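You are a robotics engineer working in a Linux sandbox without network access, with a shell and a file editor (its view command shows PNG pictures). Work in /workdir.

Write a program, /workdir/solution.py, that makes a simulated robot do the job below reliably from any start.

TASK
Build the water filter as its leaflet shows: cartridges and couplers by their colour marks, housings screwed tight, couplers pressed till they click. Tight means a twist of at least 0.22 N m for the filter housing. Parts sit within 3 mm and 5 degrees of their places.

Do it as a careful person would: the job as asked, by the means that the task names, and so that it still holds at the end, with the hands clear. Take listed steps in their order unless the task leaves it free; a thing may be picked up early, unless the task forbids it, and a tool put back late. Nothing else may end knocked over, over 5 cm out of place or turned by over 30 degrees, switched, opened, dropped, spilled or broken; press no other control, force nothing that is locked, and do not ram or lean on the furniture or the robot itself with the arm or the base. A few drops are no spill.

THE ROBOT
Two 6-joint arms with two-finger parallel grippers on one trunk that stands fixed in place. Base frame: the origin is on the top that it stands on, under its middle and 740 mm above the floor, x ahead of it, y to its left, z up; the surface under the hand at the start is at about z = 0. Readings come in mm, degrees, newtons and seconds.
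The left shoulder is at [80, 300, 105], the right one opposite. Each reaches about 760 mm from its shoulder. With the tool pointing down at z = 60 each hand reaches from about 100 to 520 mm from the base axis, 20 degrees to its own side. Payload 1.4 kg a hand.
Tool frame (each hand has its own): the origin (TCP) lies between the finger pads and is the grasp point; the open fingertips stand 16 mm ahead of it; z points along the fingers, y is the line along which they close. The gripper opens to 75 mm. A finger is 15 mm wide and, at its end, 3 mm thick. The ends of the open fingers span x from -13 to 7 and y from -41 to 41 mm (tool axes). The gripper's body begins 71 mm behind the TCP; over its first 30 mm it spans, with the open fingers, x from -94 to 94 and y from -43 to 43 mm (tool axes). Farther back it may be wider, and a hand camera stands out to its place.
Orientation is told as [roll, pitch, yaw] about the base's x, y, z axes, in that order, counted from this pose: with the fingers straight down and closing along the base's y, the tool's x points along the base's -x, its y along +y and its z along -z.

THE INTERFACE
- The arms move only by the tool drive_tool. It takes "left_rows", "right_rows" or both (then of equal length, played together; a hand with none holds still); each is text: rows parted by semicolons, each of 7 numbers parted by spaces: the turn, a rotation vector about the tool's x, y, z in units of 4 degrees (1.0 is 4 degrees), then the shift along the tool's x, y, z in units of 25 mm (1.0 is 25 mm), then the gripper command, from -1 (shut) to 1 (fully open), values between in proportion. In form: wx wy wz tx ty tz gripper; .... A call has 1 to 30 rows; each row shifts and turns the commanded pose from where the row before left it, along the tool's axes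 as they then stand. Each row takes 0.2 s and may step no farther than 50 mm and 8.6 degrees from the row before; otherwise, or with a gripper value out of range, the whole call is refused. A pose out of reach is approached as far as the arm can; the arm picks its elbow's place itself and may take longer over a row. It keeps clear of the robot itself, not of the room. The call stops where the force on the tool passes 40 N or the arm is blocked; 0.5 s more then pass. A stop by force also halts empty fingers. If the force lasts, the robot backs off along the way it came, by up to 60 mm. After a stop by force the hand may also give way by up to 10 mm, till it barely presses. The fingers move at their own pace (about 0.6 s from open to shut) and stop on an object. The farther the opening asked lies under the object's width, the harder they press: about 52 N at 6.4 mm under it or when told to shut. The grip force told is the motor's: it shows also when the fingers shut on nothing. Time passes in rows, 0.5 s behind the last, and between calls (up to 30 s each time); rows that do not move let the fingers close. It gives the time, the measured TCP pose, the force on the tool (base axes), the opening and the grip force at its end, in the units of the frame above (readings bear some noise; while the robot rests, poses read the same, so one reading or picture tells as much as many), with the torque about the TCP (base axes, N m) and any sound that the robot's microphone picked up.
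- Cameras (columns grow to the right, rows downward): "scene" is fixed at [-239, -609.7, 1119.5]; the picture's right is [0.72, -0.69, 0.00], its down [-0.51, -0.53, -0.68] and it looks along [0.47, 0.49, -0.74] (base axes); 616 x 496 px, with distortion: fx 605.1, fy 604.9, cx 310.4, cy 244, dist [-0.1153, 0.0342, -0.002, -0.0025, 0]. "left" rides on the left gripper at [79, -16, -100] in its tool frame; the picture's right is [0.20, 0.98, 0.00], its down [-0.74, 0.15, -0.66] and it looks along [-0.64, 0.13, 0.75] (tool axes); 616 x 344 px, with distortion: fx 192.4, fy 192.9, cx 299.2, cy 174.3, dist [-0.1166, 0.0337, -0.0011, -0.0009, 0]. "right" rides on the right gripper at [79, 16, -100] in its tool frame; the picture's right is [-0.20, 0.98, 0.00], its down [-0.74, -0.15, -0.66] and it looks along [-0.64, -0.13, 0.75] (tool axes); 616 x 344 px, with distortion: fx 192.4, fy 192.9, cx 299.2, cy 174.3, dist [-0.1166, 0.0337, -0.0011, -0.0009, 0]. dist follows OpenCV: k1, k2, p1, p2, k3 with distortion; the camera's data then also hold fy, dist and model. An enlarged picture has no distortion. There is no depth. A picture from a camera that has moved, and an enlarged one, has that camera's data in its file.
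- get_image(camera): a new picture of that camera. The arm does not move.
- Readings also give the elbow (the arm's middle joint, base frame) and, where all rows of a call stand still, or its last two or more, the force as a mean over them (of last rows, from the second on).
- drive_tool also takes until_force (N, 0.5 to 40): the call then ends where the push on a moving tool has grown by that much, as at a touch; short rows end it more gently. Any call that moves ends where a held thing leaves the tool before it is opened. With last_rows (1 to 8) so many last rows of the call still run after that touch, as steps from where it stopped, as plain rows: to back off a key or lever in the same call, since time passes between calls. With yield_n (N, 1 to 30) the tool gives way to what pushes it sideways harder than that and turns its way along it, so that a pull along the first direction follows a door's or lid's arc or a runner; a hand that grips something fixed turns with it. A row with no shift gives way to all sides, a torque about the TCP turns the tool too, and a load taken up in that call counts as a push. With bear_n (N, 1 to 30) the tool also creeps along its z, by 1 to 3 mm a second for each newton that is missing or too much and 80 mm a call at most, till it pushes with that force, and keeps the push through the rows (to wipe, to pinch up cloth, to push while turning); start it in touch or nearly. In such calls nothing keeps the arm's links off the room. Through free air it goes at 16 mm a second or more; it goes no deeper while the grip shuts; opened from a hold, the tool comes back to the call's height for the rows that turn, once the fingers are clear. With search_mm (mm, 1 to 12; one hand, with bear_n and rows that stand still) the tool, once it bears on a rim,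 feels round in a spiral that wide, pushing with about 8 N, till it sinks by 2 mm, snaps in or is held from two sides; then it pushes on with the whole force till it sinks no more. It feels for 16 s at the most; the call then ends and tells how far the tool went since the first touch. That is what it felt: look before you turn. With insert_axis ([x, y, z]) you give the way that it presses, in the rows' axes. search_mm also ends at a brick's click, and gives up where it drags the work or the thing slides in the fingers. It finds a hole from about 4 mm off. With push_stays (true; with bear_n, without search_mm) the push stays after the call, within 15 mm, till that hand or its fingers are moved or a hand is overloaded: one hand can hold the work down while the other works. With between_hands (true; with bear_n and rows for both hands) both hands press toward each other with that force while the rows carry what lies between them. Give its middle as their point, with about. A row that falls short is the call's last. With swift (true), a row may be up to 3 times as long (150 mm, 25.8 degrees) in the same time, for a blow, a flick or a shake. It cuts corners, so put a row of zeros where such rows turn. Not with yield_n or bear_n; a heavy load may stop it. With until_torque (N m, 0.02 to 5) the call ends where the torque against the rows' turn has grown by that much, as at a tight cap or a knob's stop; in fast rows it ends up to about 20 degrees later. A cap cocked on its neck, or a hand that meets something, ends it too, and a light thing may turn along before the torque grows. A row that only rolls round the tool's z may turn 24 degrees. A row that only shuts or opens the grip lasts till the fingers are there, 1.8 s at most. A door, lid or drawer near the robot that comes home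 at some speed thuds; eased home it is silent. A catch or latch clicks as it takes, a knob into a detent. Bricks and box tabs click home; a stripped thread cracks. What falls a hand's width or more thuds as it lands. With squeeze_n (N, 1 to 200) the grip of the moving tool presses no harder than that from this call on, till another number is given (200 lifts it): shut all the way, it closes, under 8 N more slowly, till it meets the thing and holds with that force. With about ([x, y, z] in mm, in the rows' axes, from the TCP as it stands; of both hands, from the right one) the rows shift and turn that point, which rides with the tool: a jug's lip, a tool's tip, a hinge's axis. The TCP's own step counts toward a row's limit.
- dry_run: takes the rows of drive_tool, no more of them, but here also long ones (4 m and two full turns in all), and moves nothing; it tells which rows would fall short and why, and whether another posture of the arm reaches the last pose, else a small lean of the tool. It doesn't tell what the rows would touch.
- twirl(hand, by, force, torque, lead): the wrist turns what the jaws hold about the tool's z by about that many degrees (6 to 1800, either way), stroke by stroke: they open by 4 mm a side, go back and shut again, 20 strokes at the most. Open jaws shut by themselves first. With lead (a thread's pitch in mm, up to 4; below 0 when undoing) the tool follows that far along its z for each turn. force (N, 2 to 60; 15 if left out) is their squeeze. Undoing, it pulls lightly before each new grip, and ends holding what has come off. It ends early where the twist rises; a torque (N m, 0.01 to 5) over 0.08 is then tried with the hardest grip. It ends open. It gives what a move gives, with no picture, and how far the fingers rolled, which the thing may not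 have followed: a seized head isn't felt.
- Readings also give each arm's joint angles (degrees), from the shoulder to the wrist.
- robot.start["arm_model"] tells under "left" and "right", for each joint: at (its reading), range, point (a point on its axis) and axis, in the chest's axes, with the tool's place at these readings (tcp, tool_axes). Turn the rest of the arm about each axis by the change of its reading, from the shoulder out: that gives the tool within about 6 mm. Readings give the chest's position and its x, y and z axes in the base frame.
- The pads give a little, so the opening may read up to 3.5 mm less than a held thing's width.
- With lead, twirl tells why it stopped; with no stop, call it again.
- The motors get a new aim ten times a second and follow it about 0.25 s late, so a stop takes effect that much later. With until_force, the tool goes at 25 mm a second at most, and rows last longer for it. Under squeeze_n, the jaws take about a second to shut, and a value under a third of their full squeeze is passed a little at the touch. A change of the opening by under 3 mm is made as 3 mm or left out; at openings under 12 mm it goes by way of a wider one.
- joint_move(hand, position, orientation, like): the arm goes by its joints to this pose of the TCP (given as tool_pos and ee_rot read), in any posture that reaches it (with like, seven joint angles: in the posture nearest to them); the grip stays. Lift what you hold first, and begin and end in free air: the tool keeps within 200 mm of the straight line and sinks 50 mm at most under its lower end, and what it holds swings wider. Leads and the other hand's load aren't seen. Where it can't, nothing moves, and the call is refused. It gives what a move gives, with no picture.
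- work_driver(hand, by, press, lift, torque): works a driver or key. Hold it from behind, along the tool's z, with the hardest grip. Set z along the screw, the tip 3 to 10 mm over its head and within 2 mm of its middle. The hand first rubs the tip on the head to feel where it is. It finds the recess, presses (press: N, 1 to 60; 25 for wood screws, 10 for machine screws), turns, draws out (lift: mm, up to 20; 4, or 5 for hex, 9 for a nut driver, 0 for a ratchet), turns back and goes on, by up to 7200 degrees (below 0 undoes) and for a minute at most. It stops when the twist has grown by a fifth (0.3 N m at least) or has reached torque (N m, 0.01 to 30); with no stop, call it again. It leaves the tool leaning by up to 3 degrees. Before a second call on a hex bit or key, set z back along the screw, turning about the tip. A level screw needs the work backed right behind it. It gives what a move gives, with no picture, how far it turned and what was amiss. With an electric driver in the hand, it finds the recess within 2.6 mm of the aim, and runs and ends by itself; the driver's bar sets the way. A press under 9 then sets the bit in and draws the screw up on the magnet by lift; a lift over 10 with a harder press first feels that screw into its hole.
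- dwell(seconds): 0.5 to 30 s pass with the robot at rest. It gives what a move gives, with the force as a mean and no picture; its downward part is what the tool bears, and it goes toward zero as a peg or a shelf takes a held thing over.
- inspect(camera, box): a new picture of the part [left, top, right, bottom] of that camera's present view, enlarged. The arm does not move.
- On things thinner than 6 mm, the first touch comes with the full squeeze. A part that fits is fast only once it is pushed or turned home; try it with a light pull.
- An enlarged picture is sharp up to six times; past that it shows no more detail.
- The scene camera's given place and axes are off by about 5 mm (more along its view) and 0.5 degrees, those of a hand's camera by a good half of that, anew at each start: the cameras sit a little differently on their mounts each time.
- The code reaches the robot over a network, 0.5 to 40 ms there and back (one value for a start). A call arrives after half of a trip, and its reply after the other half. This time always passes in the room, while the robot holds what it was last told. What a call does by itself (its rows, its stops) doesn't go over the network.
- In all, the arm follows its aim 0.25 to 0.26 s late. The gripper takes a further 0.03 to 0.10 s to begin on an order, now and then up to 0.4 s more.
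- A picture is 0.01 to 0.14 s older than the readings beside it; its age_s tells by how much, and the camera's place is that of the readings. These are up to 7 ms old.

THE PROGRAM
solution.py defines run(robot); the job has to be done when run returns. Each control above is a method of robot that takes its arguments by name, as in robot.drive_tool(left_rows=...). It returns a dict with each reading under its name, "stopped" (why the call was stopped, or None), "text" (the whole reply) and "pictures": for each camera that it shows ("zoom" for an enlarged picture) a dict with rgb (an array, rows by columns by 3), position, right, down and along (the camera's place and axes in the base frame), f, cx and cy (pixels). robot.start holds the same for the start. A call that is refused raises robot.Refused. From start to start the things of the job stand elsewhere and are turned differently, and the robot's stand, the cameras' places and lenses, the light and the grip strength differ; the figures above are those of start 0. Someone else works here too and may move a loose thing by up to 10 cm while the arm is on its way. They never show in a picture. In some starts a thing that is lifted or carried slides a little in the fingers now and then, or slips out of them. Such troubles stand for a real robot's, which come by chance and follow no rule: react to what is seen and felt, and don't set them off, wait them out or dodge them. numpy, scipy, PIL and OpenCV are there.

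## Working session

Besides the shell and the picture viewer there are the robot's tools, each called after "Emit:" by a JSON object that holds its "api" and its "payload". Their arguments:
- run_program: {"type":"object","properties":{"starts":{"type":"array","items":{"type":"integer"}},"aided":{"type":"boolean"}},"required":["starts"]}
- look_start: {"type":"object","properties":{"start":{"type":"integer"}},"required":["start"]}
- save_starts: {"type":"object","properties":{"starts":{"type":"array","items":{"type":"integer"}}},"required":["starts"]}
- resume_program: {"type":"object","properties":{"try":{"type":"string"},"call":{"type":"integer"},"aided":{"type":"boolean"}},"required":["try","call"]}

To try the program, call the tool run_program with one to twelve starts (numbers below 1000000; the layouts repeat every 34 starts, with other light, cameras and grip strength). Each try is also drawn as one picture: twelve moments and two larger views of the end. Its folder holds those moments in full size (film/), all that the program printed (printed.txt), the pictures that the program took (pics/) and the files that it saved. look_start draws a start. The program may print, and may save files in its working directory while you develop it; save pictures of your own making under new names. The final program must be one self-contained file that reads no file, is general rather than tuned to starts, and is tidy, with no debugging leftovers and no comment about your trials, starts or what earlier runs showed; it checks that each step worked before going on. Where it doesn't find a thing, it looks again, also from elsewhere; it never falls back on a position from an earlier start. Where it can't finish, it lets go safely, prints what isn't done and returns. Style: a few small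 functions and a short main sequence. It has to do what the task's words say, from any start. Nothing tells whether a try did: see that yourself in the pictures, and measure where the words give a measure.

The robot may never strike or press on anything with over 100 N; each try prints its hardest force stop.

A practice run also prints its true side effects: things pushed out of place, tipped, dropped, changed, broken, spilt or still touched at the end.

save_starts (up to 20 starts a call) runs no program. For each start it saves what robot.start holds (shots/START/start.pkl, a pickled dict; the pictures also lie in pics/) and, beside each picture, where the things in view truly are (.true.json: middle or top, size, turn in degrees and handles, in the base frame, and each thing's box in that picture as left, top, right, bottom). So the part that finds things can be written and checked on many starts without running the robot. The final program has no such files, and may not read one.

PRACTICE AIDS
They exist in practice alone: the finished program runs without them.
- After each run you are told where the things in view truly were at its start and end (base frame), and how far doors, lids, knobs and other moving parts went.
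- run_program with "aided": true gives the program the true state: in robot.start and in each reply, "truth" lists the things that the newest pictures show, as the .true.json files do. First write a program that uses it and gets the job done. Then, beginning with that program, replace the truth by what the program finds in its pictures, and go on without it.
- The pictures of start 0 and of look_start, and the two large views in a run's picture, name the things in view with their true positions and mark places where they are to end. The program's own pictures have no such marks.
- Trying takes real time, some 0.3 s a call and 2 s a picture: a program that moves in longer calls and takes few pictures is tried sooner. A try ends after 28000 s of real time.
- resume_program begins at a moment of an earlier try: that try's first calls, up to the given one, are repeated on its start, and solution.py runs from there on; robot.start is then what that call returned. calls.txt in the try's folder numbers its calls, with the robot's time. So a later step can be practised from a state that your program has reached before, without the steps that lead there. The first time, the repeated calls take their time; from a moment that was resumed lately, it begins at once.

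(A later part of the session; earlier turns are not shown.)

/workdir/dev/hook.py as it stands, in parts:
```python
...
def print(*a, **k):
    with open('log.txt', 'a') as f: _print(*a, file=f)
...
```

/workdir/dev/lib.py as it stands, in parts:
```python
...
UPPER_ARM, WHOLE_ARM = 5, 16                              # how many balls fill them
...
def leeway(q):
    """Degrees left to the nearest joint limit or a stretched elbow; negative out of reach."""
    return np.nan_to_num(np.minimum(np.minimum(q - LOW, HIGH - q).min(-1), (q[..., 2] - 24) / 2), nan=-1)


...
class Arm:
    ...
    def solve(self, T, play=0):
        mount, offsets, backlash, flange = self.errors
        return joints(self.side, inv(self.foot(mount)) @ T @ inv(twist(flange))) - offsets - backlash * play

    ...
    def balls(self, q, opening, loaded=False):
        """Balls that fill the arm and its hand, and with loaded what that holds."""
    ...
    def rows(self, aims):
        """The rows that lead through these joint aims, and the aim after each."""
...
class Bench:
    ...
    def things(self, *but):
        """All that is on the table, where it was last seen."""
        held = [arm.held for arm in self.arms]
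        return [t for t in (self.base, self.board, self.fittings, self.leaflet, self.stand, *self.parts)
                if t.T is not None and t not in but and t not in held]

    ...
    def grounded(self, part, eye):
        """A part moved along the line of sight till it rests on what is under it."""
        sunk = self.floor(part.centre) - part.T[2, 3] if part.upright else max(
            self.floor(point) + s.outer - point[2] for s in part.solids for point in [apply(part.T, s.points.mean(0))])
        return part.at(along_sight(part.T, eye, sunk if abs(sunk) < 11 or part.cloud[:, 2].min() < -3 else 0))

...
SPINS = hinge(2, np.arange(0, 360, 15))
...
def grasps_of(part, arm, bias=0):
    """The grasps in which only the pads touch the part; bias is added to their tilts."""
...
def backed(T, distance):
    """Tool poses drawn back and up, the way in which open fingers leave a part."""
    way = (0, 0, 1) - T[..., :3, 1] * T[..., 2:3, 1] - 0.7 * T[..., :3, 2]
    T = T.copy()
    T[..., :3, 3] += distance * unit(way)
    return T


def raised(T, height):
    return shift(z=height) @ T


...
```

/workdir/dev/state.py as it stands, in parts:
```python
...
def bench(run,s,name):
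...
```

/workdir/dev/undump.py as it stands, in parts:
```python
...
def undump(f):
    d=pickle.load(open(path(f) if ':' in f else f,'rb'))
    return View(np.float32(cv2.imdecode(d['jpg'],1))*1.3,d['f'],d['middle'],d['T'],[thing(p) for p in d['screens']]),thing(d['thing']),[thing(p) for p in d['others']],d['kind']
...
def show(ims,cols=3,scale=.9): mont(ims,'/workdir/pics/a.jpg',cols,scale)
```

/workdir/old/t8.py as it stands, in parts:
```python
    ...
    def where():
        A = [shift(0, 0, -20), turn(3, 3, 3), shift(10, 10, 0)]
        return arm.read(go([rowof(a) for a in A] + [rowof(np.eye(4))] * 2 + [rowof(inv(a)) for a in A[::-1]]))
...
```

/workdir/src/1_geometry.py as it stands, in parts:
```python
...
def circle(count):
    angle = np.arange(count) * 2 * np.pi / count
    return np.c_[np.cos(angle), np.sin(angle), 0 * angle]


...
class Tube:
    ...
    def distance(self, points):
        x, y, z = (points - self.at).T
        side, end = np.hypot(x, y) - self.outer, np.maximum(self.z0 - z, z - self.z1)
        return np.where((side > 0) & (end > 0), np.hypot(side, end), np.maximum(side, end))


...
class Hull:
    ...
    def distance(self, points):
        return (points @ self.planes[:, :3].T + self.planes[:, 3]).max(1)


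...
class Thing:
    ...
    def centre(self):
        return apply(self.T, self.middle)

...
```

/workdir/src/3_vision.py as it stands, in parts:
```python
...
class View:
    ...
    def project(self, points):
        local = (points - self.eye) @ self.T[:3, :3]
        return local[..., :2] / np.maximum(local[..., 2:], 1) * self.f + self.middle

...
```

```bash
cd /workdir; cat runs/057_start120/printed.txt | cut -c1-400; for s in 102 104 107 111 114 115 116 118 120 130 133; do echo "== $s"; grep -E 'TROUBLE|   ! ' runs/057_start$s/log.txt | grep -v 'heard: *a\? *snap' | cut -c1-210 | head -12; done
```

```text
== 102
   ! left 1013.3 aim-q [-25.25   6.15  -7.7   10.64 -76.12 -84.24] F [-2.9, 7.1, -0.6] stopped in row 4 (left hand): the torque grew by the amount asked; the commanded pose is now the measured one
   ! left 1381.7 aim-q [-27.36   6.08  -7.07   9.95 -75.52 -82.99] F [-3.7, 5.5, 0.3] stopped in row 4 (left hand): the torque grew by the amount asked; the commanded pose is now the measured one
   ! right 1758.8 aim-q [19.98  5.6  -9.16 11.7  71.74 74.4 ] F [-3.5, -1.5, -0.1] stopped in row 3 (right hand): the torque grew by the amount asked; the commanded pose is now the measured one
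== 104
   ! left 992.4 aim-q [-1.22  1.44 -1.68  2.62 -1.8  -3.69] F [6.1, 1.3, 3.6] stopped in row 18 (left hand): the torque grew by the amount asked; the commanded pose is now the measured one
   ! left 1230.8 aim-q [-27.18   3.46  -3.97   5.8  -78.35 -87.24] F [-2.6, 5.6, -0.5] stopped in row 3 (left hand): the torque grew by the amount asked; the commanded pose is now the measured one
   ! right 1559.1 aim-q [19.25  6.22 -9.71 11.87 69.06 71.29] F [-7.2, -2.2, -0.1] stopped in row 4 (right hand): the torque grew by the amount asked; the commanded pose is now the measured one
== 107
   ! right 1027.0 aim-q [ 0.75  1.38 -1.79  2.13  2.22  3.16] F [0.5, 2.3, 0.8] stopped in row 21 (right hand): the torque grew by the amount asked; the commanded pose is now the measured one
   ! left 1281.7 aim-q [-0.9   1.22 -1.33  2.01 -2.34 -4.01] F [7.9, 1.3, 6.0] stopped in row 21 (left hand): the torque grew by the amount asked; the commanded pose is now the measured one
   ! right 1580.3 aim-q [ 22.67   9.74 -13.04  17.97  68.95  74.61] F [-4.2, 0.1, -0.5] stopped in row 4 (right hand): the torque grew by the amount asked; the commanded pose is now the measured one
== 111
   ! right 1046.3 aim-q [22.84  2.99 -4.17  4.6  85.12 99.2 ] F [-7.9, -1.1, -2.2] stopped in row 3 (right hand): the torque grew by the amount asked; the commanded pose is now the measured one
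   ! left 1344.0 aim-q [ -1.93   5.13  -6.49   9.2   -5.48 -12.62] F [5.0, 0.1, 3.5] stopped in row 20 (left hand): the torque grew by the amount asked; the commanded pose is now the measured one
[1438s] TROUBLE in carry: Trouble the white housing is no longer in its place < approach < pick < carry
   ! right 1686.3 aim-q [22.32  6.07 -8.27 10.16 72.18 76.53] F [-7.0, -0.9, -0.4] stopped in row 4 (right hand): the torque grew by the amount asked; the commanded pose is now the measured one
== 114
   ! right 968.5 aim-q [ 2.01  4.87 -6.41  9.17  4.85 11.34] F [2.3, 7.5, 5.2] stopped in row 21 (right hand): the torque grew by the amount asked; the commanded pose is now the measured one
   ! right 1284.0 aim-q [ 2.12  5.44 -6.26  9.58  4.76 12.66] F [2.6, 6.0, 5.2] stopped in row 21 (right hand): the torque grew by the amount asked; the commanded pose is now the measured one
   ! right 1523.6 aim-q [ 21.63  11.14 -15.1   19.59  69.53  74.21] F [-6.7, -1.7, -0.6] stopped in row 4 (right hand): the torque grew by the amount asked; the commanded pose is now the measured one
== 115
   ! left 1080.5 aim-q [-1.18  2.69 -3.67  4.73 -3.49 -5.69] F [7.1, 0.1, 5.6] stopped in row 21 (left hand): the torque grew by the amount asked; the commanded pose is now the measured one
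[1247s] TROUBLE in carry: Trouble the white housing cannot be lined up < align < slip_on < carry
   ! short right q [  72.85   54.8    33.4    78.02  170.99 -107.66] aim-q [-0.29  3.71 -6.02  5.38 -0.09  1.56] goal [  72.45   57.7    29.     81.52  170.92 -106.51] 8
   ! right 1252.5 aim-q [-0.15 -0.6   0.53 -0.56  0.01 -0.37] F [-0.7, 7.6, 1.5] heard: thud
   ! short right q [  73.5   56.1   29.7   80.7  172.7 -107.1] aim-q [ 0.55  3.72 -5.43  4.53  1.28  2.05] goal [  74.03   59.12   25.37   83.87  173.98 -105.6 ] 1
[1254s] TROUBLE in free_hand: Trouble the right arm was stopped: it fell short < check < withdraw < let_go < free_hand
   ! left 1429.5 aim-q [-26.06   8.8  -10.26  14.46 -73.88 -80.69] F [-0.9, 5.4, 0.5] stopped in row 4 (left hand): the torque grew by the amount asked; the commanded pose is now the measured one
   ! right 1707.9 aim-q [ 1.78  4.53 -6.17  8.38  4.22 10.74] F [1.7, 7.5, 4.3] stopped in row 21 (right hand): the torque grew by the amount asked; the commanded pose is now the measured one
   ! left 1879.1 aim-q [-3.13  2.54 -2.78  1.88 -1.47 -6.84] F [-0.6, -0.1, -0.4] stopped in row 8 (left hand): the held thing left the tool; the commanded pose is now the measured one
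[1879s] TROUBLE in carry: Trouble the left arm was stopped: stopped in row 8 (left hand): the held thing left the tool; the commanded pose is now the measured one < check < sweep < travel < put_down < carry
== 116
   ! left 1046.8 aim-q [-21.05  10.23 -14.61  18.38 -70.49 -75.27] F [-3.3, 7.4, -0.1] stopped in row 4 (left hand): the torque grew by the amount asked; the commanded pose is now the measured one
   ! left 1356.7 aim-q [-20.87  13.13 -20.37  23.82 -77.73 -86.93] F [-1.8, 4.0, 0.1] stopped in row 4 (left hand): the torque grew by the amount asked; the commanded pose is now the measured one
== 118
   ! right 977.6 aim-q [ 1.48  3.55 -4.43  6.27  3.92  8.45] F [2.5, 3.8, 3.3] stopped in row 21 (right hand): the torque grew by the amount asked; the commanded pose is now the measured one
   ! right 1226.5 aim-q [22.3   5.56 -8.37 11.38 75.   80.47] F [-7.8, -1.2, 0.3] stopped in row 4 (right hand): the torque grew by the amount asked; the commanded pose is now the measured one
   ! right 1477.0 aim-q [ 2.95  7.83 -9.02 14.21  6.73 19.64] F [2.1, 6.1, 4.3] stopped in row 20 (right hand): the torque grew by the amount asked; the commanded pose is now the measured one
== 120
   ! left 888.2 aim-q [-1.44  2.91 -3.41  4.22 -4.15 -7.  ] F [5.7, 1.2, 5.2] stopped in row 21 (left hand): the torque grew by the amount asked; the commanded pose is now the measured one
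   ! left 1108.5 aim-q [-1.48  2.93 -2.96  4.18 -3.85 -7.2 ] F [5.3, 2.3, 5.1] stopped in row 21 (left hand): the torque grew by the amount asked; the commanded pose is now the measured one
   ! right 1348.7 aim-q [ 1.2   2.95 -4.68  6.24  2.59  7.41] F [3.3, 8.5, 4.1] stopped in row 21 (right hand): the torque grew by the amount asked; the commanded pose is now the measured one
[1507s] TROUBLE in install: Trouble no red coupler can be found and brought to its place < cheapest < install
[1530s] TROUBLE in install: Trouble no red coupler can be found and brought to its place < cheapest < install
[1530s] TROUBLE in install: Trouble no red coupler can be found and brought to its place < cheapest < install
[1530s] TROUBLE in install: Trouble no red coupler can be found and brought to its place < cheapest < install
[1530s] TROUBLE in install: Trouble no red coupler can be found and brought to its place < cheapest < install
[1530s] TROUBLE in install: Trouble no red coupler can be found and brought to its place < cheapest < install
[1530s] TROUBLE in install: Trouble no red coupler can be found and brought to its place < cheapest < install
[1530s] TROUBLE in install: Trouble no red coupler can be found and brought to its place < cheapest < install
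[1530s] TROUBLE in install: Trouble no red coupler can be found and brought to its place < cheapest < install
== 130
   ! left 942.4 aim-q [-1.58  3.9  -4.73  7.17 -4.19 -9.71] F [6.6, 3.1, 4.1] stopped in row 21 (left hand): the torque grew by the amount asked; the commanded pose is now the measured one
   ! left 1271.0 aim-q [-0.86  1.26 -1.76  2.33 -2.11 -4.01] F [4.7, 4.8, 4.9] stopped in row 21 (left hand): the torque grew by the amount asked; the commanded pose is now the measured one
   ! left 1569.9 aim-q [-25.44   3.91  -4.53   5.66 -75.16 -81.45] F [-1.9, 7.3, 0.6] stopped in row 4 (left hand): the torque grew by the amount asked; the commanded pose is now the measured one
== 133
   ! right 1229.2 aim-q [18.3   5.22 -8.18 10.41 65.52 66.61] F [-5.2, -0.4, 0.7] stopped in row 5 (right hand): the torque grew by the amount asked; the commanded pose is now the measured one
   ! right 1484.9 aim-q [ 20.59   7.68 -11.46  14.45  69.28  73.83] F [-7.6, 0.5, 0.2] stopped in row 4 (right hand): the torque grew by the amount asked; the commanded pose is now the measured one
   ! left 1780.3 aim-q [-24.66   3.97  -4.95   6.7  -75.99 -81.67] F [-2.7, 6.7, 0.4] stopped in row 4 (left hand): the torque grew by the amount asked; the commanded pose is now the measured one
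[1912s] TROUBLE in install: Trouble no blue coupler can be found and brought to its place < cheapest < install
[2074s] TROUBLE in install: Trouble no blue coupler can be found and brought to its place < cheapest < install
[2214s] TROUBLE in carry: Trouble the blue coupler lies elsewhere < approach < pick < carry
```

```bash
cd /workdir; grep -n -A40 'install red coupler' runs/057_start120/log.txt | cut -c1-200 | head -70; grep 'red coupler' runs/057_start120/log.txt | head -20 | cut -c1-160
```

```text
420:[1507s cpu134] install red coupler x=148 setbacks=0 state s11 at 1507.3
421-  f253 red coupler n1 s0.44 at [151.1 268.5  12.8] moved [-0.2 -0.4  0.5] lean 90.0
422-  f254 red coupler n25 s0.44 at [151.2 268.7  12.6] moved [ -0.1  -0.2 -13.8] lean 90.0
423-[1507s] TROUBLE in install: Trouble no red coupler can be found and brought to its place < cheapest < install
424-[1507s cpu137] free_hand left
425-   relax free_hand t=1507.3 p [394.  263.8 152.7] F [-8.5, -1.6, -5.1] M [-0.03, -0.09, 0.09] open 28.7 0.0 lead [-0.29  1.34 -1.54  1.25  0.79 -0.89]
426-[1530s cpu137] free_hand right
427-[1530s cpu137] find_base 
428-  f255 base n34 s0.69 at [379.5 118.1  93.2] moved [-3.5 13.1  0.8] lean 0.2
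429-  f256 base n1 s0.71 at [379.  117.   94.1] moved [-0.6 -1.1  0.9] lean 0.1
430:[1530s cpu139] install red coupler x=148 setbacks=1 state s12 at 1530.2
431-  f257 red coupler n1 s0.44 at [151.1 268.4  12.8] moved [-0.2 -0.5  0.5] lean 90.1
432-  f258 red coupler n25 s0.44 at [151.2 268.6  12.6] moved [ -0.1  -0.3 -13.8] lean 90.1
433-[1530s] TROUBLE in install: Trouble no red coupler can be found and brought to its place < cheapest < install
434-[1530s cpu141] free_hand left
435-[1530s cpu141] free_hand right
436-[1530s cpu141] find_base 
437-  f259 base n34 s0.69 at [379.5 118.1  93.2] moved [-3.5 13.1  0.8] lean 0.2
438-  f260 base n1 s0.71 at [378.9 117.   94.1] moved [-0.6 -1.1  0.9] lean 0.1
439:[1530s cpu144] install red coupler x=148 setbacks=2 state s13 at 1530.2
440-  f261 red coupler n1 s0.44 at [151.2 268.7  12.6] moved [-0.1 -0.3  0.3] lean 89.9
441-  f262 red coupler n25 s0.44 at [151.  268.3  13. ] moved [ -0.3  -0.6 -13.4] lean 89.9
442-[1530s] TROUBLE in install: Trouble no red coupler can be found and brought to its place < cheapest < install
443-[1530s cpu146] free_hand left
444-[1530s cpu146] free_hand right
445-[1530s cpu146] find_base 
446-  f263 base n34 s0.69 at [379.4 118.   93.3] moved [-3.5 13.   0.9] lean 0.2
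447-  f264 base n1 s0.71 at [378.9 117.   94.1] moved [-0.5 -1.   0.8] lean 0.1
448:[1530s cpu148] install red coupler x=148 setbacks=3 state s14 at 1530.2
449-  f265 red coupler n1 s0.45 at [151.  268.3  13. ] moved [-0.3 -0.6  0.6] lean 90.0
450-  f266 red coupler n25 s0.45 at [151.1 268.5  12.7] moved [ -0.2  -0.4 -13.7] lean 90.1
451-[1530s] TROUBLE in install: Trouble no red coupler can be found and brought to its place < cheapest < install
452-[1530s cpu151] free_hand left
453-[1530s cpu151] free_hand right
454-[1530s cpu151] find_base 
455-  f267 base n34 s0.69 at [379.5 118.1  93.3] moved [-3.5 13.1  0.9] lean 0.2
456-  f268 base n1 s0.71 at [378.9 117.   94.1] moved [-0.5 -1.1  0.8] lean 0.1
457:[1530s cpu153] install red coupler x=148 setbacks=4 state s15 at 1530.2
458-  f269 red coupler n1 s0.45 at [151.  268.3  13. ] moved [-0.2 -0.6  0.7] lean 90.0
459-  f270 red coupler n25 s0.45 at [151.2 268.6  12.6] moved [ -0.1  -0.3 -13.8] lean 90.0
460-[1530s] TROUBLE in install: Trouble no red coupler can be found and brought to its place < cheapest < install
461-[1530s cpu155] free_hand left
462-[1530s cpu155] free_hand right
463-[1530s cpu155] find_base 
464-  f271 base n34 s0.69 at [379.5 118.1  93.3] moved [-3.5 13.1  0.9] lean 0.2
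465-  f272 base n1 s0.71 at [378.9 117.   94.1] moved [-0.6 -1.1  0.9] lean 0.1
466:[1530s cpu157] install red coupler x=148 setbacks=5 state s16 at 1530.2
467-  f273 red coupler n1 s0.45 at [151.1 268.6  12.6] moved [-0.1 -0.3  0.3] lean 90.0
468-  f274 red coupler n25 s0.45 at [151.2 268.7  12.6] moved [ -0.1  -0.3 -13.8] lean 90.0
469-[1530s] TROUBLE in install: Trouble no red coupler can be found and brought to its place < cheapest < install
470-[1530s cpu160] free_hand left
471-[1530s cpu160] free_hand right
472-[1530s cpu160] find_base 
473-  f275 base n34 s0.69 at [379.5 118.1  93.3] moved [-3.5 13.1  0.9] lean 0.2
474-  f276 base n1 s0.71 at [378.9 117.   94.1] moved [-0.6 -1.1  0.9] lean 0.1
475:[1530s cpu162] install red coupler x=148 setbacks=0 state s17 at 1530.2
476-  f277 red coupler n1 s0.45 at [151.1 268.6  12.7] moved [-0.2 -0.4  0.4] lean 90.0
477-  f278 red coupler n25 s0.45 at [151.  268.3  13. ] moved [ -0.3  -0.7 -13.4] lean 90.0
478-[1530s] TROUBLE in install: Trouble no red coupler can be found and brought to its place < cheapest < install
479-[1530s cpu164] free_hand left
480-[1530s cpu164] free_hand right
481-[1530s cpu164] find_base 
482-  f279 base n34 s0.69 at [379.5 118.1  93.2] moved [-3.5 13.1  0.8] lean 0.2
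483-  f280 base n1 s0.71 at [378.9 117.   94.1] moved [-0.6 -1.1  0.9] lean 0.1
484:[1530s cpu167] install red coupler x=148 setbacks=1 state s18 at 1530.2
485-  f281 red coupler n1 s0.44 at [151.  268.4  12.9] moved [-0.2 -0.6  0.6] lean 90.0
486-  f282 red coupler n25 s0.44 at [151.1 268.6  12.7] moved [ -0.1  -0.3 -13.7] lean 90.0
487-[1530s] TROUBLE in install: Trouble no red coupler can be found and brought to its place < cheapest < install
488-[1530s cpu169] free_hand left
489-[1530s cpu169] free_hand right
[38s cpu3] survey ['white cartridge', 'black cartridge', 'orange cartridge', 'white housing', 'white housing', 'white housing', 'blue coupler', 'red coupler']
  f17 red coupler n1 s0.45 at [150.8 268.   13.2] moved [ 0.1 -0.7  0.4] lean 90.0
  f18 red coupler n25 s0.44 at [151.1 268.8  12.4] moved [  0.4   0.1 -14. ] lean 90.0
  f19 red coupler n1 s0.26 at [234.5 348.8  21. ] moved [-0.2 -1.1  0.5] lean 92.1
  f20 red coupler n25 s0.26 at [234.5 348.9  21.2] moved [ -0.2  -1.  -14.2] lean 91.3
  f65 red coupler n1 s0.45 at [151.1 268.6  12.7] moved [ 0.  -0.2  0.4] lean 90.0
  f66 red coupler n25 s0.45 at [151.1 268.6  12.7] moved [  0.   -0.2 -13.7] lean 90.0
  f88 red coupler n1 s0.44 at [151.2 268.8  12.5] moved [-0.1 -0.2  0.2] lean 90.1
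  f89 red coupler n25 s0.44 at [151.2 268.8  12.4] moved [ -0.   -0.1 -14. ] lean 90.1
  f108 red coupler n1 s0.44 at [151.1 268.5  12.8] moved [-0.2 -0.5  0.5] lean 90.1
  f109 red coupler n25 s0.45 at [151.  268.4  12.9] moved [ -0.2  -0.5 -13.5] lean 90.0
  f127 red coupler n1 s0.44 at [151.1 268.5  12.8] moved [-0.2 -0.5  0.5] lean 89.9
  f128 red coupler n25 s0.44 at [151.2 268.7  12.5] moved [ -0.1  -0.2 -13.9] lean 89.9
  f145 red coupler n1 s0.45 at [151.  268.3  13. ] moved [-0.3 -0.6  0.6] lean 90.0
  f146 red coupler n25 s0.45 at [151.1 268.7  12.6] moved [ -0.1  -0.3 -13.8] lean 90.0
  f165 red coupler n1 s0.44 at [151.3 268.8  12.5] moved [ 0.  -0.1  0.1] lean 90.0
  f166 red coupler n25 s0.44 at [151.2 268.7  12.6] moved [ -0.   -0.2 -13.8] lean 89.9
  f180 red coupler n1 s0.45 at [151.1 268.5  12.8] moved [-0.2 -0.5  0.5] lean 90.0
  f181 red coupler n25 s0.44 at [151.2 268.8  12.5] moved [ -0.1  -0.2 -13.9] lean 90.0
  f201 red coupler n1 s0.44 at [151.  268.3  13. ] moved [-0.2 -0.6  0.6] lean 90.0
```

```bash
cd /workdir/dev; cat > t3.py <<'E'
from state import *
run,s,st,name=sys.argv[1],int(sys.argv[2]),sys.argv[3],sys.argv[4]
b=bench(run,s,st); part=[p for p in b.parts if p.name==name+' coupler'][0]
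print(part.centre.round(), part.T[:3,2].round(2), [a.errors[0].round(1) for a in b.arms])
grasps=grasps_of(part,b.arms[0]); where=b.grounded(part,part.T[:3,3]+(0,0,1)).T; starts=where@SPINS
for arm in b.arms:
    tools=starts[:,None]@np.array([g.T for g in grasps])
    q=arm.solve(np.array([tools,backed(tools,25),backed(tools,60),raised(tools,40)])); room=leeway(q)
    poss=(room.min(0)>0)&(tools[...,2,2]<.1)&(abs(tools[...,2,1])<.55); rows=[]
    for i,g in np.argwhere(poss):
        B=arm.balls(q[:3,i,g],grasps[g].opening); res=[]
        for k in range(3):
            bb=B[k]; d={t.name:(t.distance(bb[:-UPPER_ARM if t is b.stand else None,:3])-bb[:-UPPER_ARM if t is b.stand else None,3]) for t in b.things(part)}
            d['table']=bb[:,2]-bb[:,3]; d['own']=(cdist(bb[:-WHOLE_ARM,:3],bb[-5:-2,:3])-bb[:-WHOLE_ARM,3:]-bb[-5:-2,3]).min(1)
            mar=np.clip(bb[:,3]/2-3,0,4)
            n=min(d,key=lambda n:(d[n]-mar[:len(d[n])]).min()); j=(d[n]-mar[:len(d[n])]).argmin(); res.append((round(d[n][j],1),n,int(j)))
        rows.append((min(r[0] for r in res),f'h{grasps[g].T[2,3]:.0f} tilt{grasps[g].tilt} spin{i*15} z{tools[i,g,:3,2].round(2)} room{room[:,i,g].round()} q{q[0,i,g].round()} {res}'))
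    print(arm.name,len(rows))
    for r in sorted(rows,key=lambda r:-r[0])[:8]: print('  ',r[1].replace('np.float64',''))
E
python t3.py 057 120 s11 red; grep 'install blue' ../runs/057_start133/log.txt | head -3; python t3.py 057 133 s10 blue; grep -A60 'install blue coupler' ../runs/057_start133/log.txt | grep -vE 'settle|find_base| base ' | cut -c1-170 | head -70
```

```text
[151. 269.  12.] [-0.57  0.82 -0.  ] [array([22.2, 13.6, -4.8,  0.3, -0.4, -0.1]), array([-8.9,  1.6, -5.1, -0.1, -1.8,  0.1])]
left 152
   h48 tilt-80 spin210 z[-0.3  -0.42 -0.85] room[24. 17.  9. 12.] q[ -6. -17. 147.  64.  66. -68.] [((-1.7), 'stand', 13), ((7.2), 'stand', 13), ((14.3), 'own', 13)]
   h46 tilt-90 spin210 z[-0.41 -0.29 -0.87] room[25. 18. 10. 13.] q[  5. -12. 145.  63.  70. -59.] [((-3.7), 'stand', 0), ((4.5), 'stand', 0), ((20.4), 'own', 13)]
   h44 tilt-100 spin210 z[-0.5  -0.14 -0.85] room[25. 18. 10. 13.] q[ 13.  -5. 142.  63.  74. -53.] [((-3.9), 'stand', 0), ((5.7), 'stand', 0), ((20.5), 'stand', 0)]
   h12 tilt100 spin30 z[-0.5  -0.14 -0.85] room[6. 7. 5. 6.] q[ -3. -11. 146.  70.  82. 112.] [((-4.2), 'own', 36), ((0.7), 'own', 36), ((12.2), 'own', 33)]
   h15 tilt-90 spin210 z[-0.41 -0.29 -0.87] room[28. 22. 13. 17.] q[ 13.  -7. 141.  60.  67. -51.] [((-6.1), 'table', 17), ((9.7), 'own', 52), ((30.2), 'own', 52)]
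   h42 tilt100 spin30 z[-0.5  -0.14 -0.85] room[16. 10.  3.  4.] q[-14. -15. 148.  72.  89. 102.] [((-6.4), 'own', 36), ((-1.1), 'own', 36), ((12.0), 'own', 32)]
   h14 tilt-100 spin210 z[-0.5  -0.14 -0.85] room[27. 20. 12. 16.] q[ 20.   0. 137.  61.  72. -47.] [((-6.4), 'table', 18), ((0.2), 'white cartridge', 56), ((13.7), 'white cartridge', 56)]
   h16 tilt-80 spin210 z[-0.3  -0.42 -0.85] room[29. 22. 14. 18.] q[  4. -14. 145.  59.  63. -57.] [((-6.8), 'table', 17), ((9.1), 'own', 52), ((25.0), 'own', 52)]
right 14
   h8 tilt130 spin0 z[-0.37  0.53 -0.77] room[16. 14. 12. 11.] q[ 72.  53.  55.  45.  58. -49.] [((-1.9), 'stand', 33), ((4.7), 'stand', 33), ((23.5), 'stand', 33)]
   h8 tilt130 spin330 z[-0.05  0.75 -0.66] room[35. 36. 38. 33.] q[ 79.  35.  94.   4.  78. -56.] [((-5.7), 'fittings', 52), ((1.8), 'stand', 16), ((15.8), 'stand', 16)]
   h8 tilt130 spin345 z[-0.21  0.64 -0.74] room[27. 27. 27. 24.] q[ 75.  42.  78.  23.  68. -52.] [((-7.4), 'stand', 33), ((-0.2), 'stand', 33), ((13.2), 'stand', 33)]
   h7 tilt140 spin330 z[-0.18  0.81 -0.56] room[38. 40. 42. 37.] q[ 75.  34. 101.  -8.  68. -56.] [((-18.4), 'fittings', 52), ((-11.8), 'fittings', 52), ((16.3), 'fittings', 52)]
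   h7 tilt140 spin345 z[-0.3   0.72 -0.62] room[32. 32. 33. 30.] q[ 73.  39.  88.  10.  59. -50.] [((-19.3), 'fittings', 52), ((-4.2), 'fittings', 52), ((27.4), 'fittings', 52)]
   h7 tilt140 spin0 z[-0.44  0.63 -0.64] room[23. 23. 21. 20.] q[ 70.  47.  71.  28.  50. -46.] [((-21.2), 'fittings', 52), ((1.2), 'fittings', 52), ((34.0), 'fittings', 52)]
   h9 tilt120 spin330 z[ 0.07  0.66 -0.75] room[30. 31. 32. 28.] q[ 81.  39.  84.  16.  87. -55.] [((-22.8), 'stand', 33), ((-16.9), 'stand', 16), ((1.2), 'stand', 16)]
   h9 tilt120 spin345 z[-0.1   0.54 -0.84] room[20. 20. 20. 17.] q[ 78.  47.  65.  38.  77. -52.] [((-25.2), 'stand', 33), ((-19.9), 'stand', 33), ((-3.6), 'stand', 33)]
[1792s cpu146] install blue coupler x=-148 setbacks=0 state s10 at 1792.3
[1912s cpu153] install blue coupler x=-148 setbacks=1 state s11 at 1911.7
[2074s cpu166] install blue coupler x=-148 setbacks=2 state s12 at 2073.9
[1792s cpu146] install blue coupler x=-148 setbacks=0 state s10 at 1792.3
  f265 red coupler n1 s0.51 at [172.5 136.8  10.8] moved [ 0.4  0.6 -0.8] lean 92.3
[1792s cpu146] survey ['blue coupler']
  f266 blue coupler n1 s0.17 at [ 427.9 -162.2   67.7] moved [-0.7 -0.7  1.3] lean 0.2
  f267 blue coupler n25 s0.17 at [ 427.5 -162.6   68.2] moved [-1.1 -1.1  1.3] lean 0.2
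  f268 blue coupler n1 s0.22 at [ 169.4 -196.9   12.3] moved [ 0.3 -0.3 -0.1] lean 91.8
  f269 blue coupler n25 s0.22 at [ 169.1 -197.    12.5] moved [  0.1  -0.4 -13.9] lean 90.9
  f270 blue coupler n1 s0.22 at [ 169.2 -194.1   15.9] moved [0.3 0.3 1.4] lean 91.6
  f271 blue coupler n25 s0.23 at [ 169.7 -195.    14.9] moved [  0.8  -0.6 -11.5] lean 95.6
  f272 blue coupler n1 s0.33 at [ 169.4 -194.8   14. ] moved [0.4 0.7 2.1] lean 99.8
  f273 blue coupler n25 s0.29 at [ 169.  -195.    13.4] moved [  0.    0.6 -13. ] lean 88.2
[1912s] TROUBLE in install: Trouble no blue coupler can be found and brought to its place < cheapest < install
[1912s cpu151] free_hand left
[1912s cpu151] free_hand right
[1912s cpu153] install blue coupler x=-148 setbacks=1 state s11 at 1911.7
[1912s cpu153] examine 
  f277 blue coupler n1 s0.17 at [ 446.  -148.    72.1] moved [-2.7 -3.   0.2] lean 3.7
    sits blue coupler False
  f279 blue coupler n2 s0.11 at [ 436.8 -154.    64.6] moved [-11.9  -9.   -7.3] lean 2.9
    sits blue coupler False
  f281 blue coupler n2 s0.17 at [ 447.1 -146.8   70.9] moved [-1.5 -1.8 -1. ] lean 4.6
    sits blue coupler False
  f282 red coupler n1 s0.52 at [172.4 136.6  11.1] moved [ 0.2  0.5 -0.6] lean 92.3
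[1967s cpu159] survey ['blue coupler']
  f283 blue coupler n1 s0.23 at [ 170.  -197.2   12.4] moved [ 0.7 -0.6 -0.1] lean 96.4
  f284 blue coupler n25 s0.22 at [ 169.2 -197.    12.5] moved [ -0.2  -0.4 -13.9] lean 90.7
  f285 blue coupler n1 s0.17 at [ 428.2 -162.1   67.7] moved [-0.5 -0.6  1.3] lean 0.1
  f286 blue coupler n25 s0.17 at [ 428.  -162.2   67.9] moved [-0.7 -0.7  1. ] lean 0.1
  f287 blue coupler n1 s0.33 at [ 168.2 -192.8   15.7] moved [1.6 5.8 3.7] lean 101.5
  f288 blue coupler n25 s0.30 at [ 167.2 -196.3   13.3] moved [  0.6   2.3 -13.1] lean 100.5
  f289 blue coupler n1 s0.33 at [ 168.  -195.5   16. ] moved [ 0.1 -0.   0.2] lean 93.3
  f290 blue coupler n25 s0.32 at [ 168.9 -195.7   12.7] moved [  0.9  -0.2 -13.7] lean 91.7
[2074s] TROUBLE in install: Trouble no blue coupler can be found and brought to its place < cheapest < install
[2074s cpu164] free_hand left
[2074s cpu164] free_hand right
[2074s cpu166] install blue coupler x=-148 setbacks=2 state s12 at 2073.9
[2074s cpu166] examine 
  f294 blue coupler n1 s0.17 at [ 445.4 -147.3   72.1] moved [-3.2 -2.3  0.2] lean 3.5
    sits blue coupler False
  f296 blue coupler n2 s0.10 at [ 437.8 -153.5   64.7] moved [-10.8  -8.5  -7.2] lean 2.4
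    sits blue coupler False
  f298 blue coupler n2 s0.13 at [ 447.7 -145.8   67.1] moved [-1.  -0.8 -4.8] lean 2.9
    sits blue coupler False
  f299 red coupler n1 s0.51 at [172.4 136.6  11.1] moved [ 0.3  0.4 -0.6] lean 92.2
[2127s cpu171] survey ['blue coupler']
  f300 blue coupler n1 s0.23 at [ 170.1 -197.2   12.4] moved [ 0.6 -0.6 -0.1] lean 96.7
  f301 blue coupler n25 s0.23 at [ 169.  -197.    12.6] moved [ -0.5  -0.4 -13.8] lean 89.5
  f302 blue coupler n1 s0.16 at [ 428.2 -162.2   67.7] moved [-0.5 -0.7  1.4] lean 0.1
  f303 blue coupler n25 s0.17 at [ 427.7 -162.5   68.2] moved [-1.  -1.   1.3] lean 0.1
  f304 blue coupler n1 s0.20 at [ 428.9 -161.1   66.3] moved [-0.1  0.1  0.4] lean 0.2
  f305 blue coupler n25 s0.20 at [ 428.3 -161.6   67.4] moved [-0.8 -0.5  0.5] lean 0.2
  f306 blue coupler n1 s0.35 at [ 168.5 -192.2   15.9] moved [2.9 3.  4.1] lean 98.9
  f307 blue coupler n25 s0.35 at [ 168.2 -193.    15.3] moved [  2.6   2.3 -11.1] lean 98.8
[2178s cpu177] carry blue coupler at [ 168. -192.   16.] up=False right h42 tilt 101.8039211842409 cost 12.4 -> table [ 305. -361.   21.] up=False
  f308 blue coupler n1 s0.61 at [ 170.3 -198.    12.9] moved [ 1.8 -5.8  1.8] lean 107.8
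[2214s] TROUBLE in carry: Trouble the blue coupler lies elsewhere < approach < pick < carry
[2214s cpu177] free_hand left
[2214s cpu177] free_hand right
   relax free_hand t=2214.3 p [ 155.5 -184.5   79. ] F [4.8, 2.8, 2.7] M [0.0, -0.1, -0.1] open 29.0 0.0 lead [ 0.51 -0.73  1.04  0.51 -0.77 -0.77]
[2236s cpu179] install blue coupler x=-148 setbacks=3 state s13 at 2236.2
  f311 red coupler n1 s0.51 at [172.4 136.5  11.2] moved [ 0.3  0.4 -0.5] lean 92.3
[2236s cpu181] carry blue coupler at [ 170. -198.   13.] up=False right h42 tilt 104.34992269865602 cost 19.6 -> table [ 305. -361.   21.] up=False
  f312 blue coupler n1 s0.58 at [ 170.2 -198.5   13.5] moved [-0.1 -0.5  2.4] lean 108.3
  f313 blue coupler n1 s0.62 at [ 170.5 -198.3   13.2] moved [ 0.4  0.2 -0.4] lean 108.4
  f314 held blue coupler s0.58 change [-0.8  1.   0.  -0.  -0.  -0.1] opening 10.8
  f315 held blue coupler s0.59 change [ 0.3  0.2  0.4 -0.  -0.  -0.1] opening 10.8
   relax put_down t=2285.9 p [ 304.5 -318.9   30.8] F [0.4, 1.4, 10.5] M [-0.17, 0.08, -0.03] open 10.8 36.4 lead [-0.4   1.36  1.95 -2.65 -1.12 -0.88]
  f316 blue coupler n1 s0.61 at [ 305.5 -333.8   20.6] moved [1.9 0.1 0.5] lean 89.9
  f317 blue coupler n1 s0.44 at [ 305.5 -334.5   19.3] moved [-0.  -0.6 -1.3] lean 89.1
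  f318 blue coupler n25 s0.44 at [ 305.2 -334.7   19.9] moved [ -0.3  -0.9 -15.5] lean 89.0Traceback (most recent call last):
  File "/workdir/dev/t3.py", line 4, in <module>
    print(part.centre.round(), part.T[:3,2].round(2), [a.errors[0].round(1) for a in b.arms])
          ^^^^^^^^^^^
  File "/workdir/dev/lib.py", line 210, in centre
    return apply(self.T, self.middle)
  File "/workdir/dev/lib.py", line 50, in apply
    return np.asarray(points, float) @ T[:3, :3].T + T[:3, 3]
                                       ~^^^^^^^^
TypeError: 'NoneType' object is not subscriptable
```

```bash
cd /workdir/dev; cat > t4.py <<'E'
from state import *
ims=[]
for k in ('057_120:18','057_133:307','057_133:312','057_133:272'):
    v,t,o,kind=undump(k); im=np.ascontiguousarray(np.clip(v.rgb*1.5,0,255).astype('u1'))
    for y in (-300,300):
        for r,c in ((70,(255,255,0)),(40,(0,255,0))):
            P=circle(90)*r+(60,y,0)
            for p in v.project(P[((P-v.eye)@v.T[:3,2])>20]): cv2.circle(im,(int(p[0]),int(p[1])),1,c,-1)
    ims.append(im)
show(ims,2,0.9)
E
python t4.py; ls ../runs/057_start120/film | head -20
```

```text
00_0s.png
01_56s.png
02_101s.png
03_171s.png
04_269s.png
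05_378s.png
06_578s.png
07_757s.png
08_937s.png
09_1154s.png
10_1349s.png
11_1608s.png
```

View /workdir/runs/057_start120/film.png

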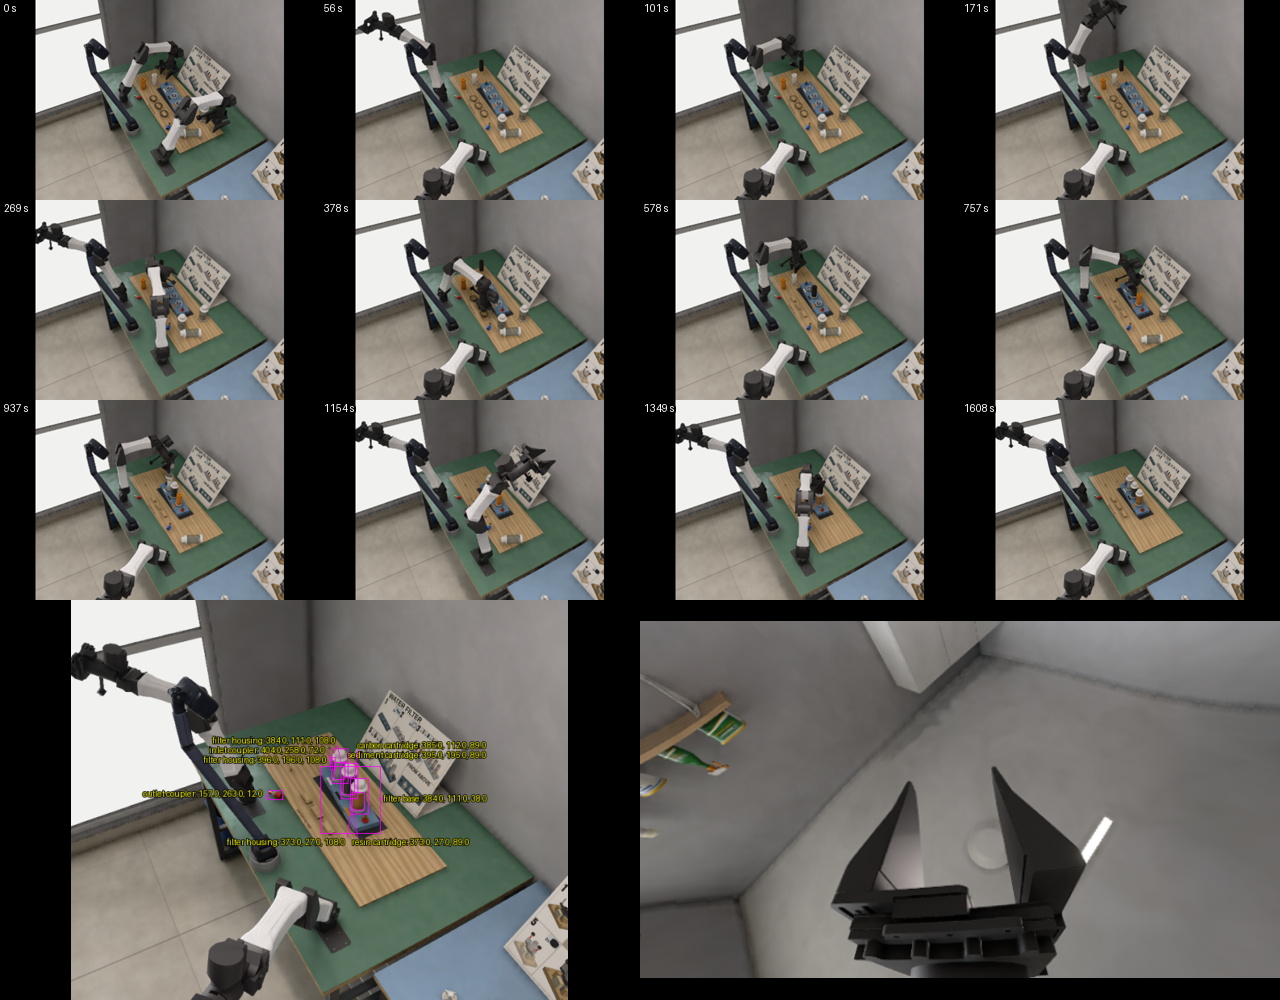

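View /workdir/pics/a.jpg

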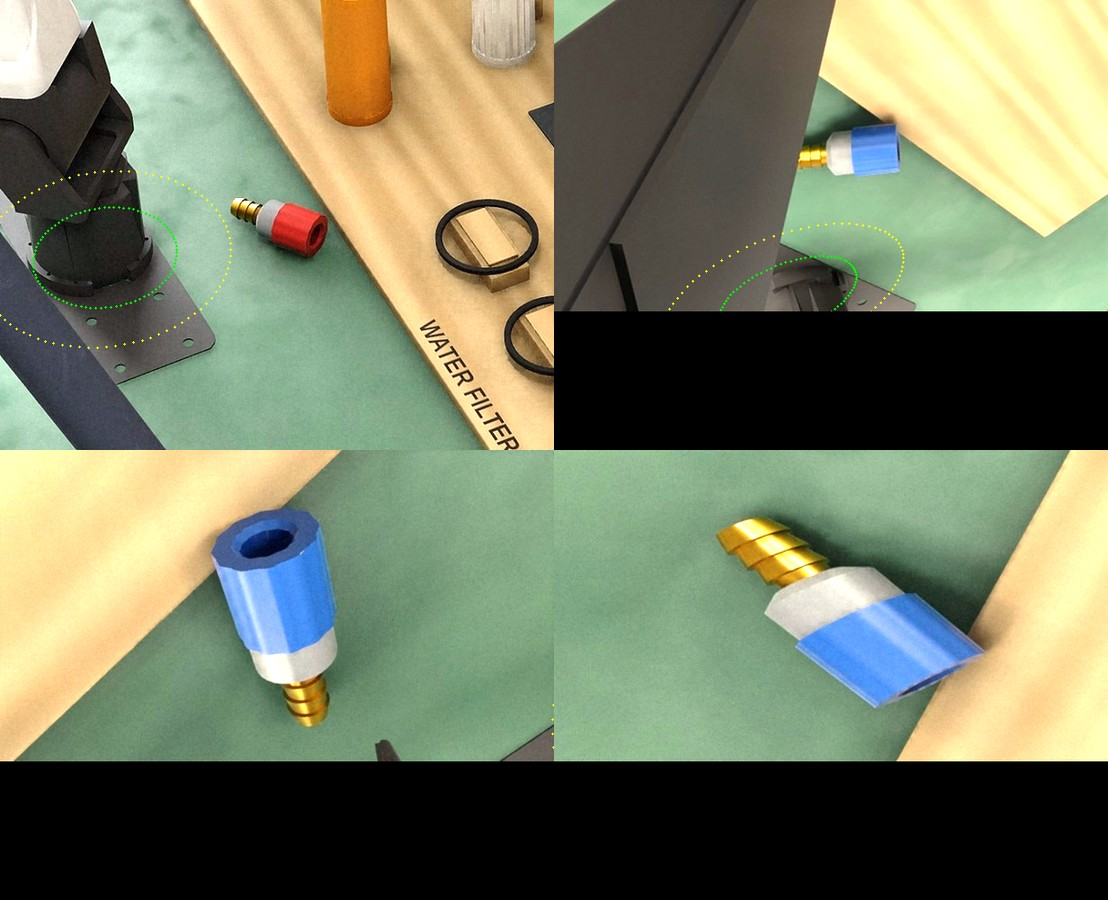

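```bash
cd /workdir; awk '/^\[1[12][0-9][0-9]s/{p=1} /^\[13[0-9][0-9]s/{p=0} p' runs/057_start115/log.txt | cut -c1-200 | head -75
```

```text
[1247s] TROUBLE in carry: Trouble the white housing cannot be lined up < align < slip_on < carry
[1247s cpu197] free_hand left
[1247s cpu197] free_hand right
   relax free_hand t=1247.1 p [378.8 124.6 157.9] F [0.9, -5.2, -2.6] M [0.02, 0.0, 0.0] open 55.7 30.2 lead [ 0.05 -1.38  0.13 -1.57  1.15 -1.35]
   ! short right q [  72.85   54.8    33.4    78.02  170.99 -107.66] aim-q [-0.29  3.71 -6.02  5.38 -0.09  1.56] goal [  72.45   57.7    29.     81.52  170.92 -106.51] 8
   ! right 1252.5 aim-q [-0.15 -0.6   0.53 -0.56  0.01 -0.37] F [-0.7, 7.6, 1.5] heard: thud
   ! short right q [  73.5   56.1   29.7   80.7  172.7 -107.1] aim-q [ 0.55  3.72 -5.43  4.53  1.28  2.05] goal [  74.03   59.12   25.37   83.87  173.98 -105.6 ] 1
[1254s] TROUBLE in free_hand: Trouble the right arm was stopped: it fell short < check < withdraw < let_go < free_hand
[1254s cpu197] free_hand left
[1254s cpu197] free_hand right
   relax free_hand t=1254.2 p [375.3 126.3 271.3] F [-0.1, -3.7, -1.7] M [-0.05, 0.02, -0.03] open 74.5 0.0 lead [-0.02 -0.71  1.1  -1.36  0.   -0.55]
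[1276s cpu197] find_base 
  f254 base n34 s0.66 at [383.6  41.4  92.6] moved [-9.8  0.7  0.2] lean 0.5
  f255 base n1 s0.66 at [383.7  41.2  92.5] moved [ 0.1 -0.2 -0.1] lean 0.5
[1276s cpu199] install white housing x=-85 setbacks=2 state s09 at 1276.0
[1276s cpu199] examine 
  f256 base s0.52 change [ 1.   1.5 -2.5 -0.1 -0.3  0.1]
  f257 white housing n1 s0.61 at [382.9 125.9 113.8] moved [-0.1 -0.2  0.4] lean 0.2
    sits white housing True
[1276s cpu200] screw 
  f258 white housing n1 s0.39 at [383.5 126.  113.1] moved [ 0.5 -0.1 -0.3] lean 0.3
     settle 21.2 0 miss [-0.5 -0.1 -0.8 -0.2  0.  -0.3]
  f259 white housing n1 s0.45 at [382.8 126.6 113.5] moved [-0.7  0.6  0.5] lean 0.3
     settle 11.3 0 miss [-0.4 -1.5 -0.9  0.3  0.1 -0.4]
   relax screw t=1305.2 p [381.5 133.7 175.5] F [-6.8, -0.6, -0.1] M [0.12, -0.05, 0.16] open 37.0 24.9 lead [-0.66  1.13 -1.18  1.29 -1.92 -1.56]
     settle 3.9 1 miss [-1.3  0.7 -2.1  0.1  0.2 -0.2]
   relax screw t=1320.4 p [381.6 133.4 174.6] F [-6.9, -1.4, 1.1] M [0.22, -0.08, 0.14] open 37.0 22.8 lead [-0.6   1.09 -1.29  1.54 -1.72 -2.18]
     settle 3.6 1 miss [ 0.1  0.2 -0.6 -0.7 -0.7  1.3]
   relax screw t=1335.6 p [381.7 132.8 174.8] F [-6.4, -1.7, 0.5] M [0.14, 0.09, 0.19] open 37.0 23.6 lead [-0.59  1.09 -1.19  1.7  -1.61 -2.93]
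     settle 2.8 3 miss [-1.  -1.1  0.4 -0.5 -0.5  0.3]
   relax screw t=1354.6 p [381.6 133.4 175.1] F [-5.6, -1.5, 0.3] M [0.08, 0.17, 0.14] open 37.0 23.9 lead [-0.46  1.11 -1.31  1.78 -1.5  -2.85]
     settle 2.0 0 miss [-0.2  0.2 -2.2  0.3 -0.   0.2]
   relax screw t=1369.8 p [381.6 133.1 172.5] F [-6.6, -3.0, -0.4] M [0.2, -0.02, 0.16] open 37.0 24.3 lead [-0.56  0.99 -1.53  1.77 -1.41 -1.44]
     settle 2.8 1 miss [ 1.3  0.3 -0.4  0.4 -0.9  0.5]
   relax screw t=1386.8 p [382.1 131.6 173.1] F [-5.5, -3.2, 0.8] M [0.15, 0.18, 0.2] open 36.7 24.8 lead [-0.74  0.97 -1.33  2.01 -1.42 -2.08]
     settle 2.5 1 miss [-0.1  0.4 -0.1  0.1 -1.2  1.8]
   relax screw t=1403.4 p [381.8 132.8 172.4] F [-7.4, -1.0, 0.9] M [-0.12, -0.06, 0.14] open 37.0 24.9 lead [-0.37  0.9  -1.29  1.7  -0.93 -1.95]
     settle 1.9 0 miss [-0.  -0.7 -2.   0.3  0.1 -0.1]
   relax screw t=1417.4 p [381.6 133.2 170.2] F [-6.5, -3.0, 0.6] M [0.2, -0.02, 0.16] open 37.0 24.9 lead [-0.67  1.08 -1.58  1.94 -1.81 -2.17]
     settle 2.7 1 miss [-0.1  0.2 -0.   0.  -1.4  1.8]
   ! left 1429.5 aim-q [-26.06   8.8  -10.26  14.46 -73.88 -80.69] F [-0.9, 5.4, 0.5] stopped in row 4 (left hand): the torque grew by the amount asked; the commanded pose is now the measured one
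   relax screw t=1429.5 p [375.8 123.8 171.7] F [-0.9, 5.4, 0.5] M [0.14, 0.09, -0.37] open 37.0 24.9 lead [0. 0. 0. 0. 0. 0.]
     settle 2.4 0 miss [ 0.4  1.2 -2.2  0.8  0.3  1.8]
   relax screw t=1437.0 p [377.9 124.5 170.1] F [1.2, -9.4, 2.2] M [0.42, -0.18, 0.7] open 36.7 44.5 lead [-0.76 -1.46  0.78 -0.52 -2.45 -1.97]
    screw turned 730
[1441s cpu201] install white housing x=85 setbacks=0 state s10 at 1441.3
  f260 white housing n1 s0.80 at [ 416.  -214.7   37. ] moved [ 0.1  0.5 -0.7] lean 89.6
  f261 blue coupler n1 s0.61 at [161.9 -61.8  11.7] moved [ 0.1  0.2 -0.8] lean 89.3
[1441s cpu203] carry white housing at [ 416. -215.   38.] up=False right h91 tilt 100.0 cost 5.5 -> table [ 365. -196.   38.] up=False
  f262 white housing n1 s0.70 at [ 415.1 -213.7   37. ] moved [-0.6  1.2 -0.8] lean 90.2
     settle 20.4 0 miss [ 2.9 -1.1  1.   0.  -0.5 -0.2]
  f263 white housing n1 s0.61 at [ 415.4 -215.3   37.5] moved [ 0.3 -1.6  0.5] lean 90.1
     settle 10.3 1 miss [ 1.1 -0.8 -0.9 -0.9 -0.4  0.1]
  f264 held white housing s0.60 change [-0.1  0.3  0.1  0.   0.2  0. ] opening 55.7
  f265 held white housing s0.52 change [ 1.6 -0.7 -0.  -0.   0.1 -0. ] opening 55.7
     settle 9.8 0 miss [-0.2  0.9 -2.3 -0.   0.4  0.1]
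   relax put_down t=1497.4 p [ 364.4 -291.8   38.1] F [4.1, 3.0, 10.3] M [-0.14, 0.04, -0.06] open 55.7 30.5 lead [-0.43  1.05  2.03 -2.78  0.68 -0.02]
  f266 white housing n1 s0.57 at [ 364.6 -262.5   36.2] moved [ 0.3 -1.   0.5] lean 89.6
  f267 blue coupler n1 s0.61 at [161.9 -61.9  11.7] moved [ 0.1  0.3 -0.8] lean 89.3
  f268 red coupler n1 s0.59 at [276.3 245.7  19.7] moved [ 0.5  1.5 -1.9] lean 88.8
[1503s cpu205] carry white housing at [ 365. -262.   36.] up=False right h95 tilt -70.0 cost 1.9 seat
  f269 white housing n1 s0.65 at [ 364.8 -260.7   36.1] moved [ 0.2  1.7 -1.7] lean 89.9
     settle 21.2 0 miss [ 0.9 -1.  -2.1 -0.  -0.1  0. ]
  f270 white housing n1 s0.59 at [ 364.5 -261.2   36.7] moved [-0.3 -0.4  0.6] lean 89.9
     settle 9.4 1 miss [ 0.6 -1.  -0.1  0.2 -0.3 -1. ]
  f271 held white housing s0.55 change [ 0.4 -0.6 -0.4  0.  -0.1  0.1] opening 55.7
  f272 held white housing s0.58 change [ 2.   0.1  1.4  0.  -0.   0.1] opening 55.7
  f273 base s0.43 change [-2.9  0.3 -0.5  0.2  0.6  0.3]
     settle 5.3 3 miss [ 0.5 -0.3 -4.7 -0.2 -0.4  0.7]
  f274 held white housing s0.59 change [ 0.1  0.3 -0.  -0.  -0.  -0. ] opening 55.7
  f275 base s0.44 change [ 1.  -0.6 -0.1  0.2  0.3 -0.1]
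     settle 1.8 0 miss [ 0.3  0.5 -4.9 -0.2 -0.2  0.8]
  f276 held white housing s0.60 change [ 0.2  0.  -0.3 -0.  -0.  -0. ] opening 55.7
  f277 base s0.41 change [ 0.2  0.  -0.2  0.2  0.2 -0. ]
     settle 1.5 1 miss [-0.5 -0.4 -0.8 -0.6  0.2  0.9]
```

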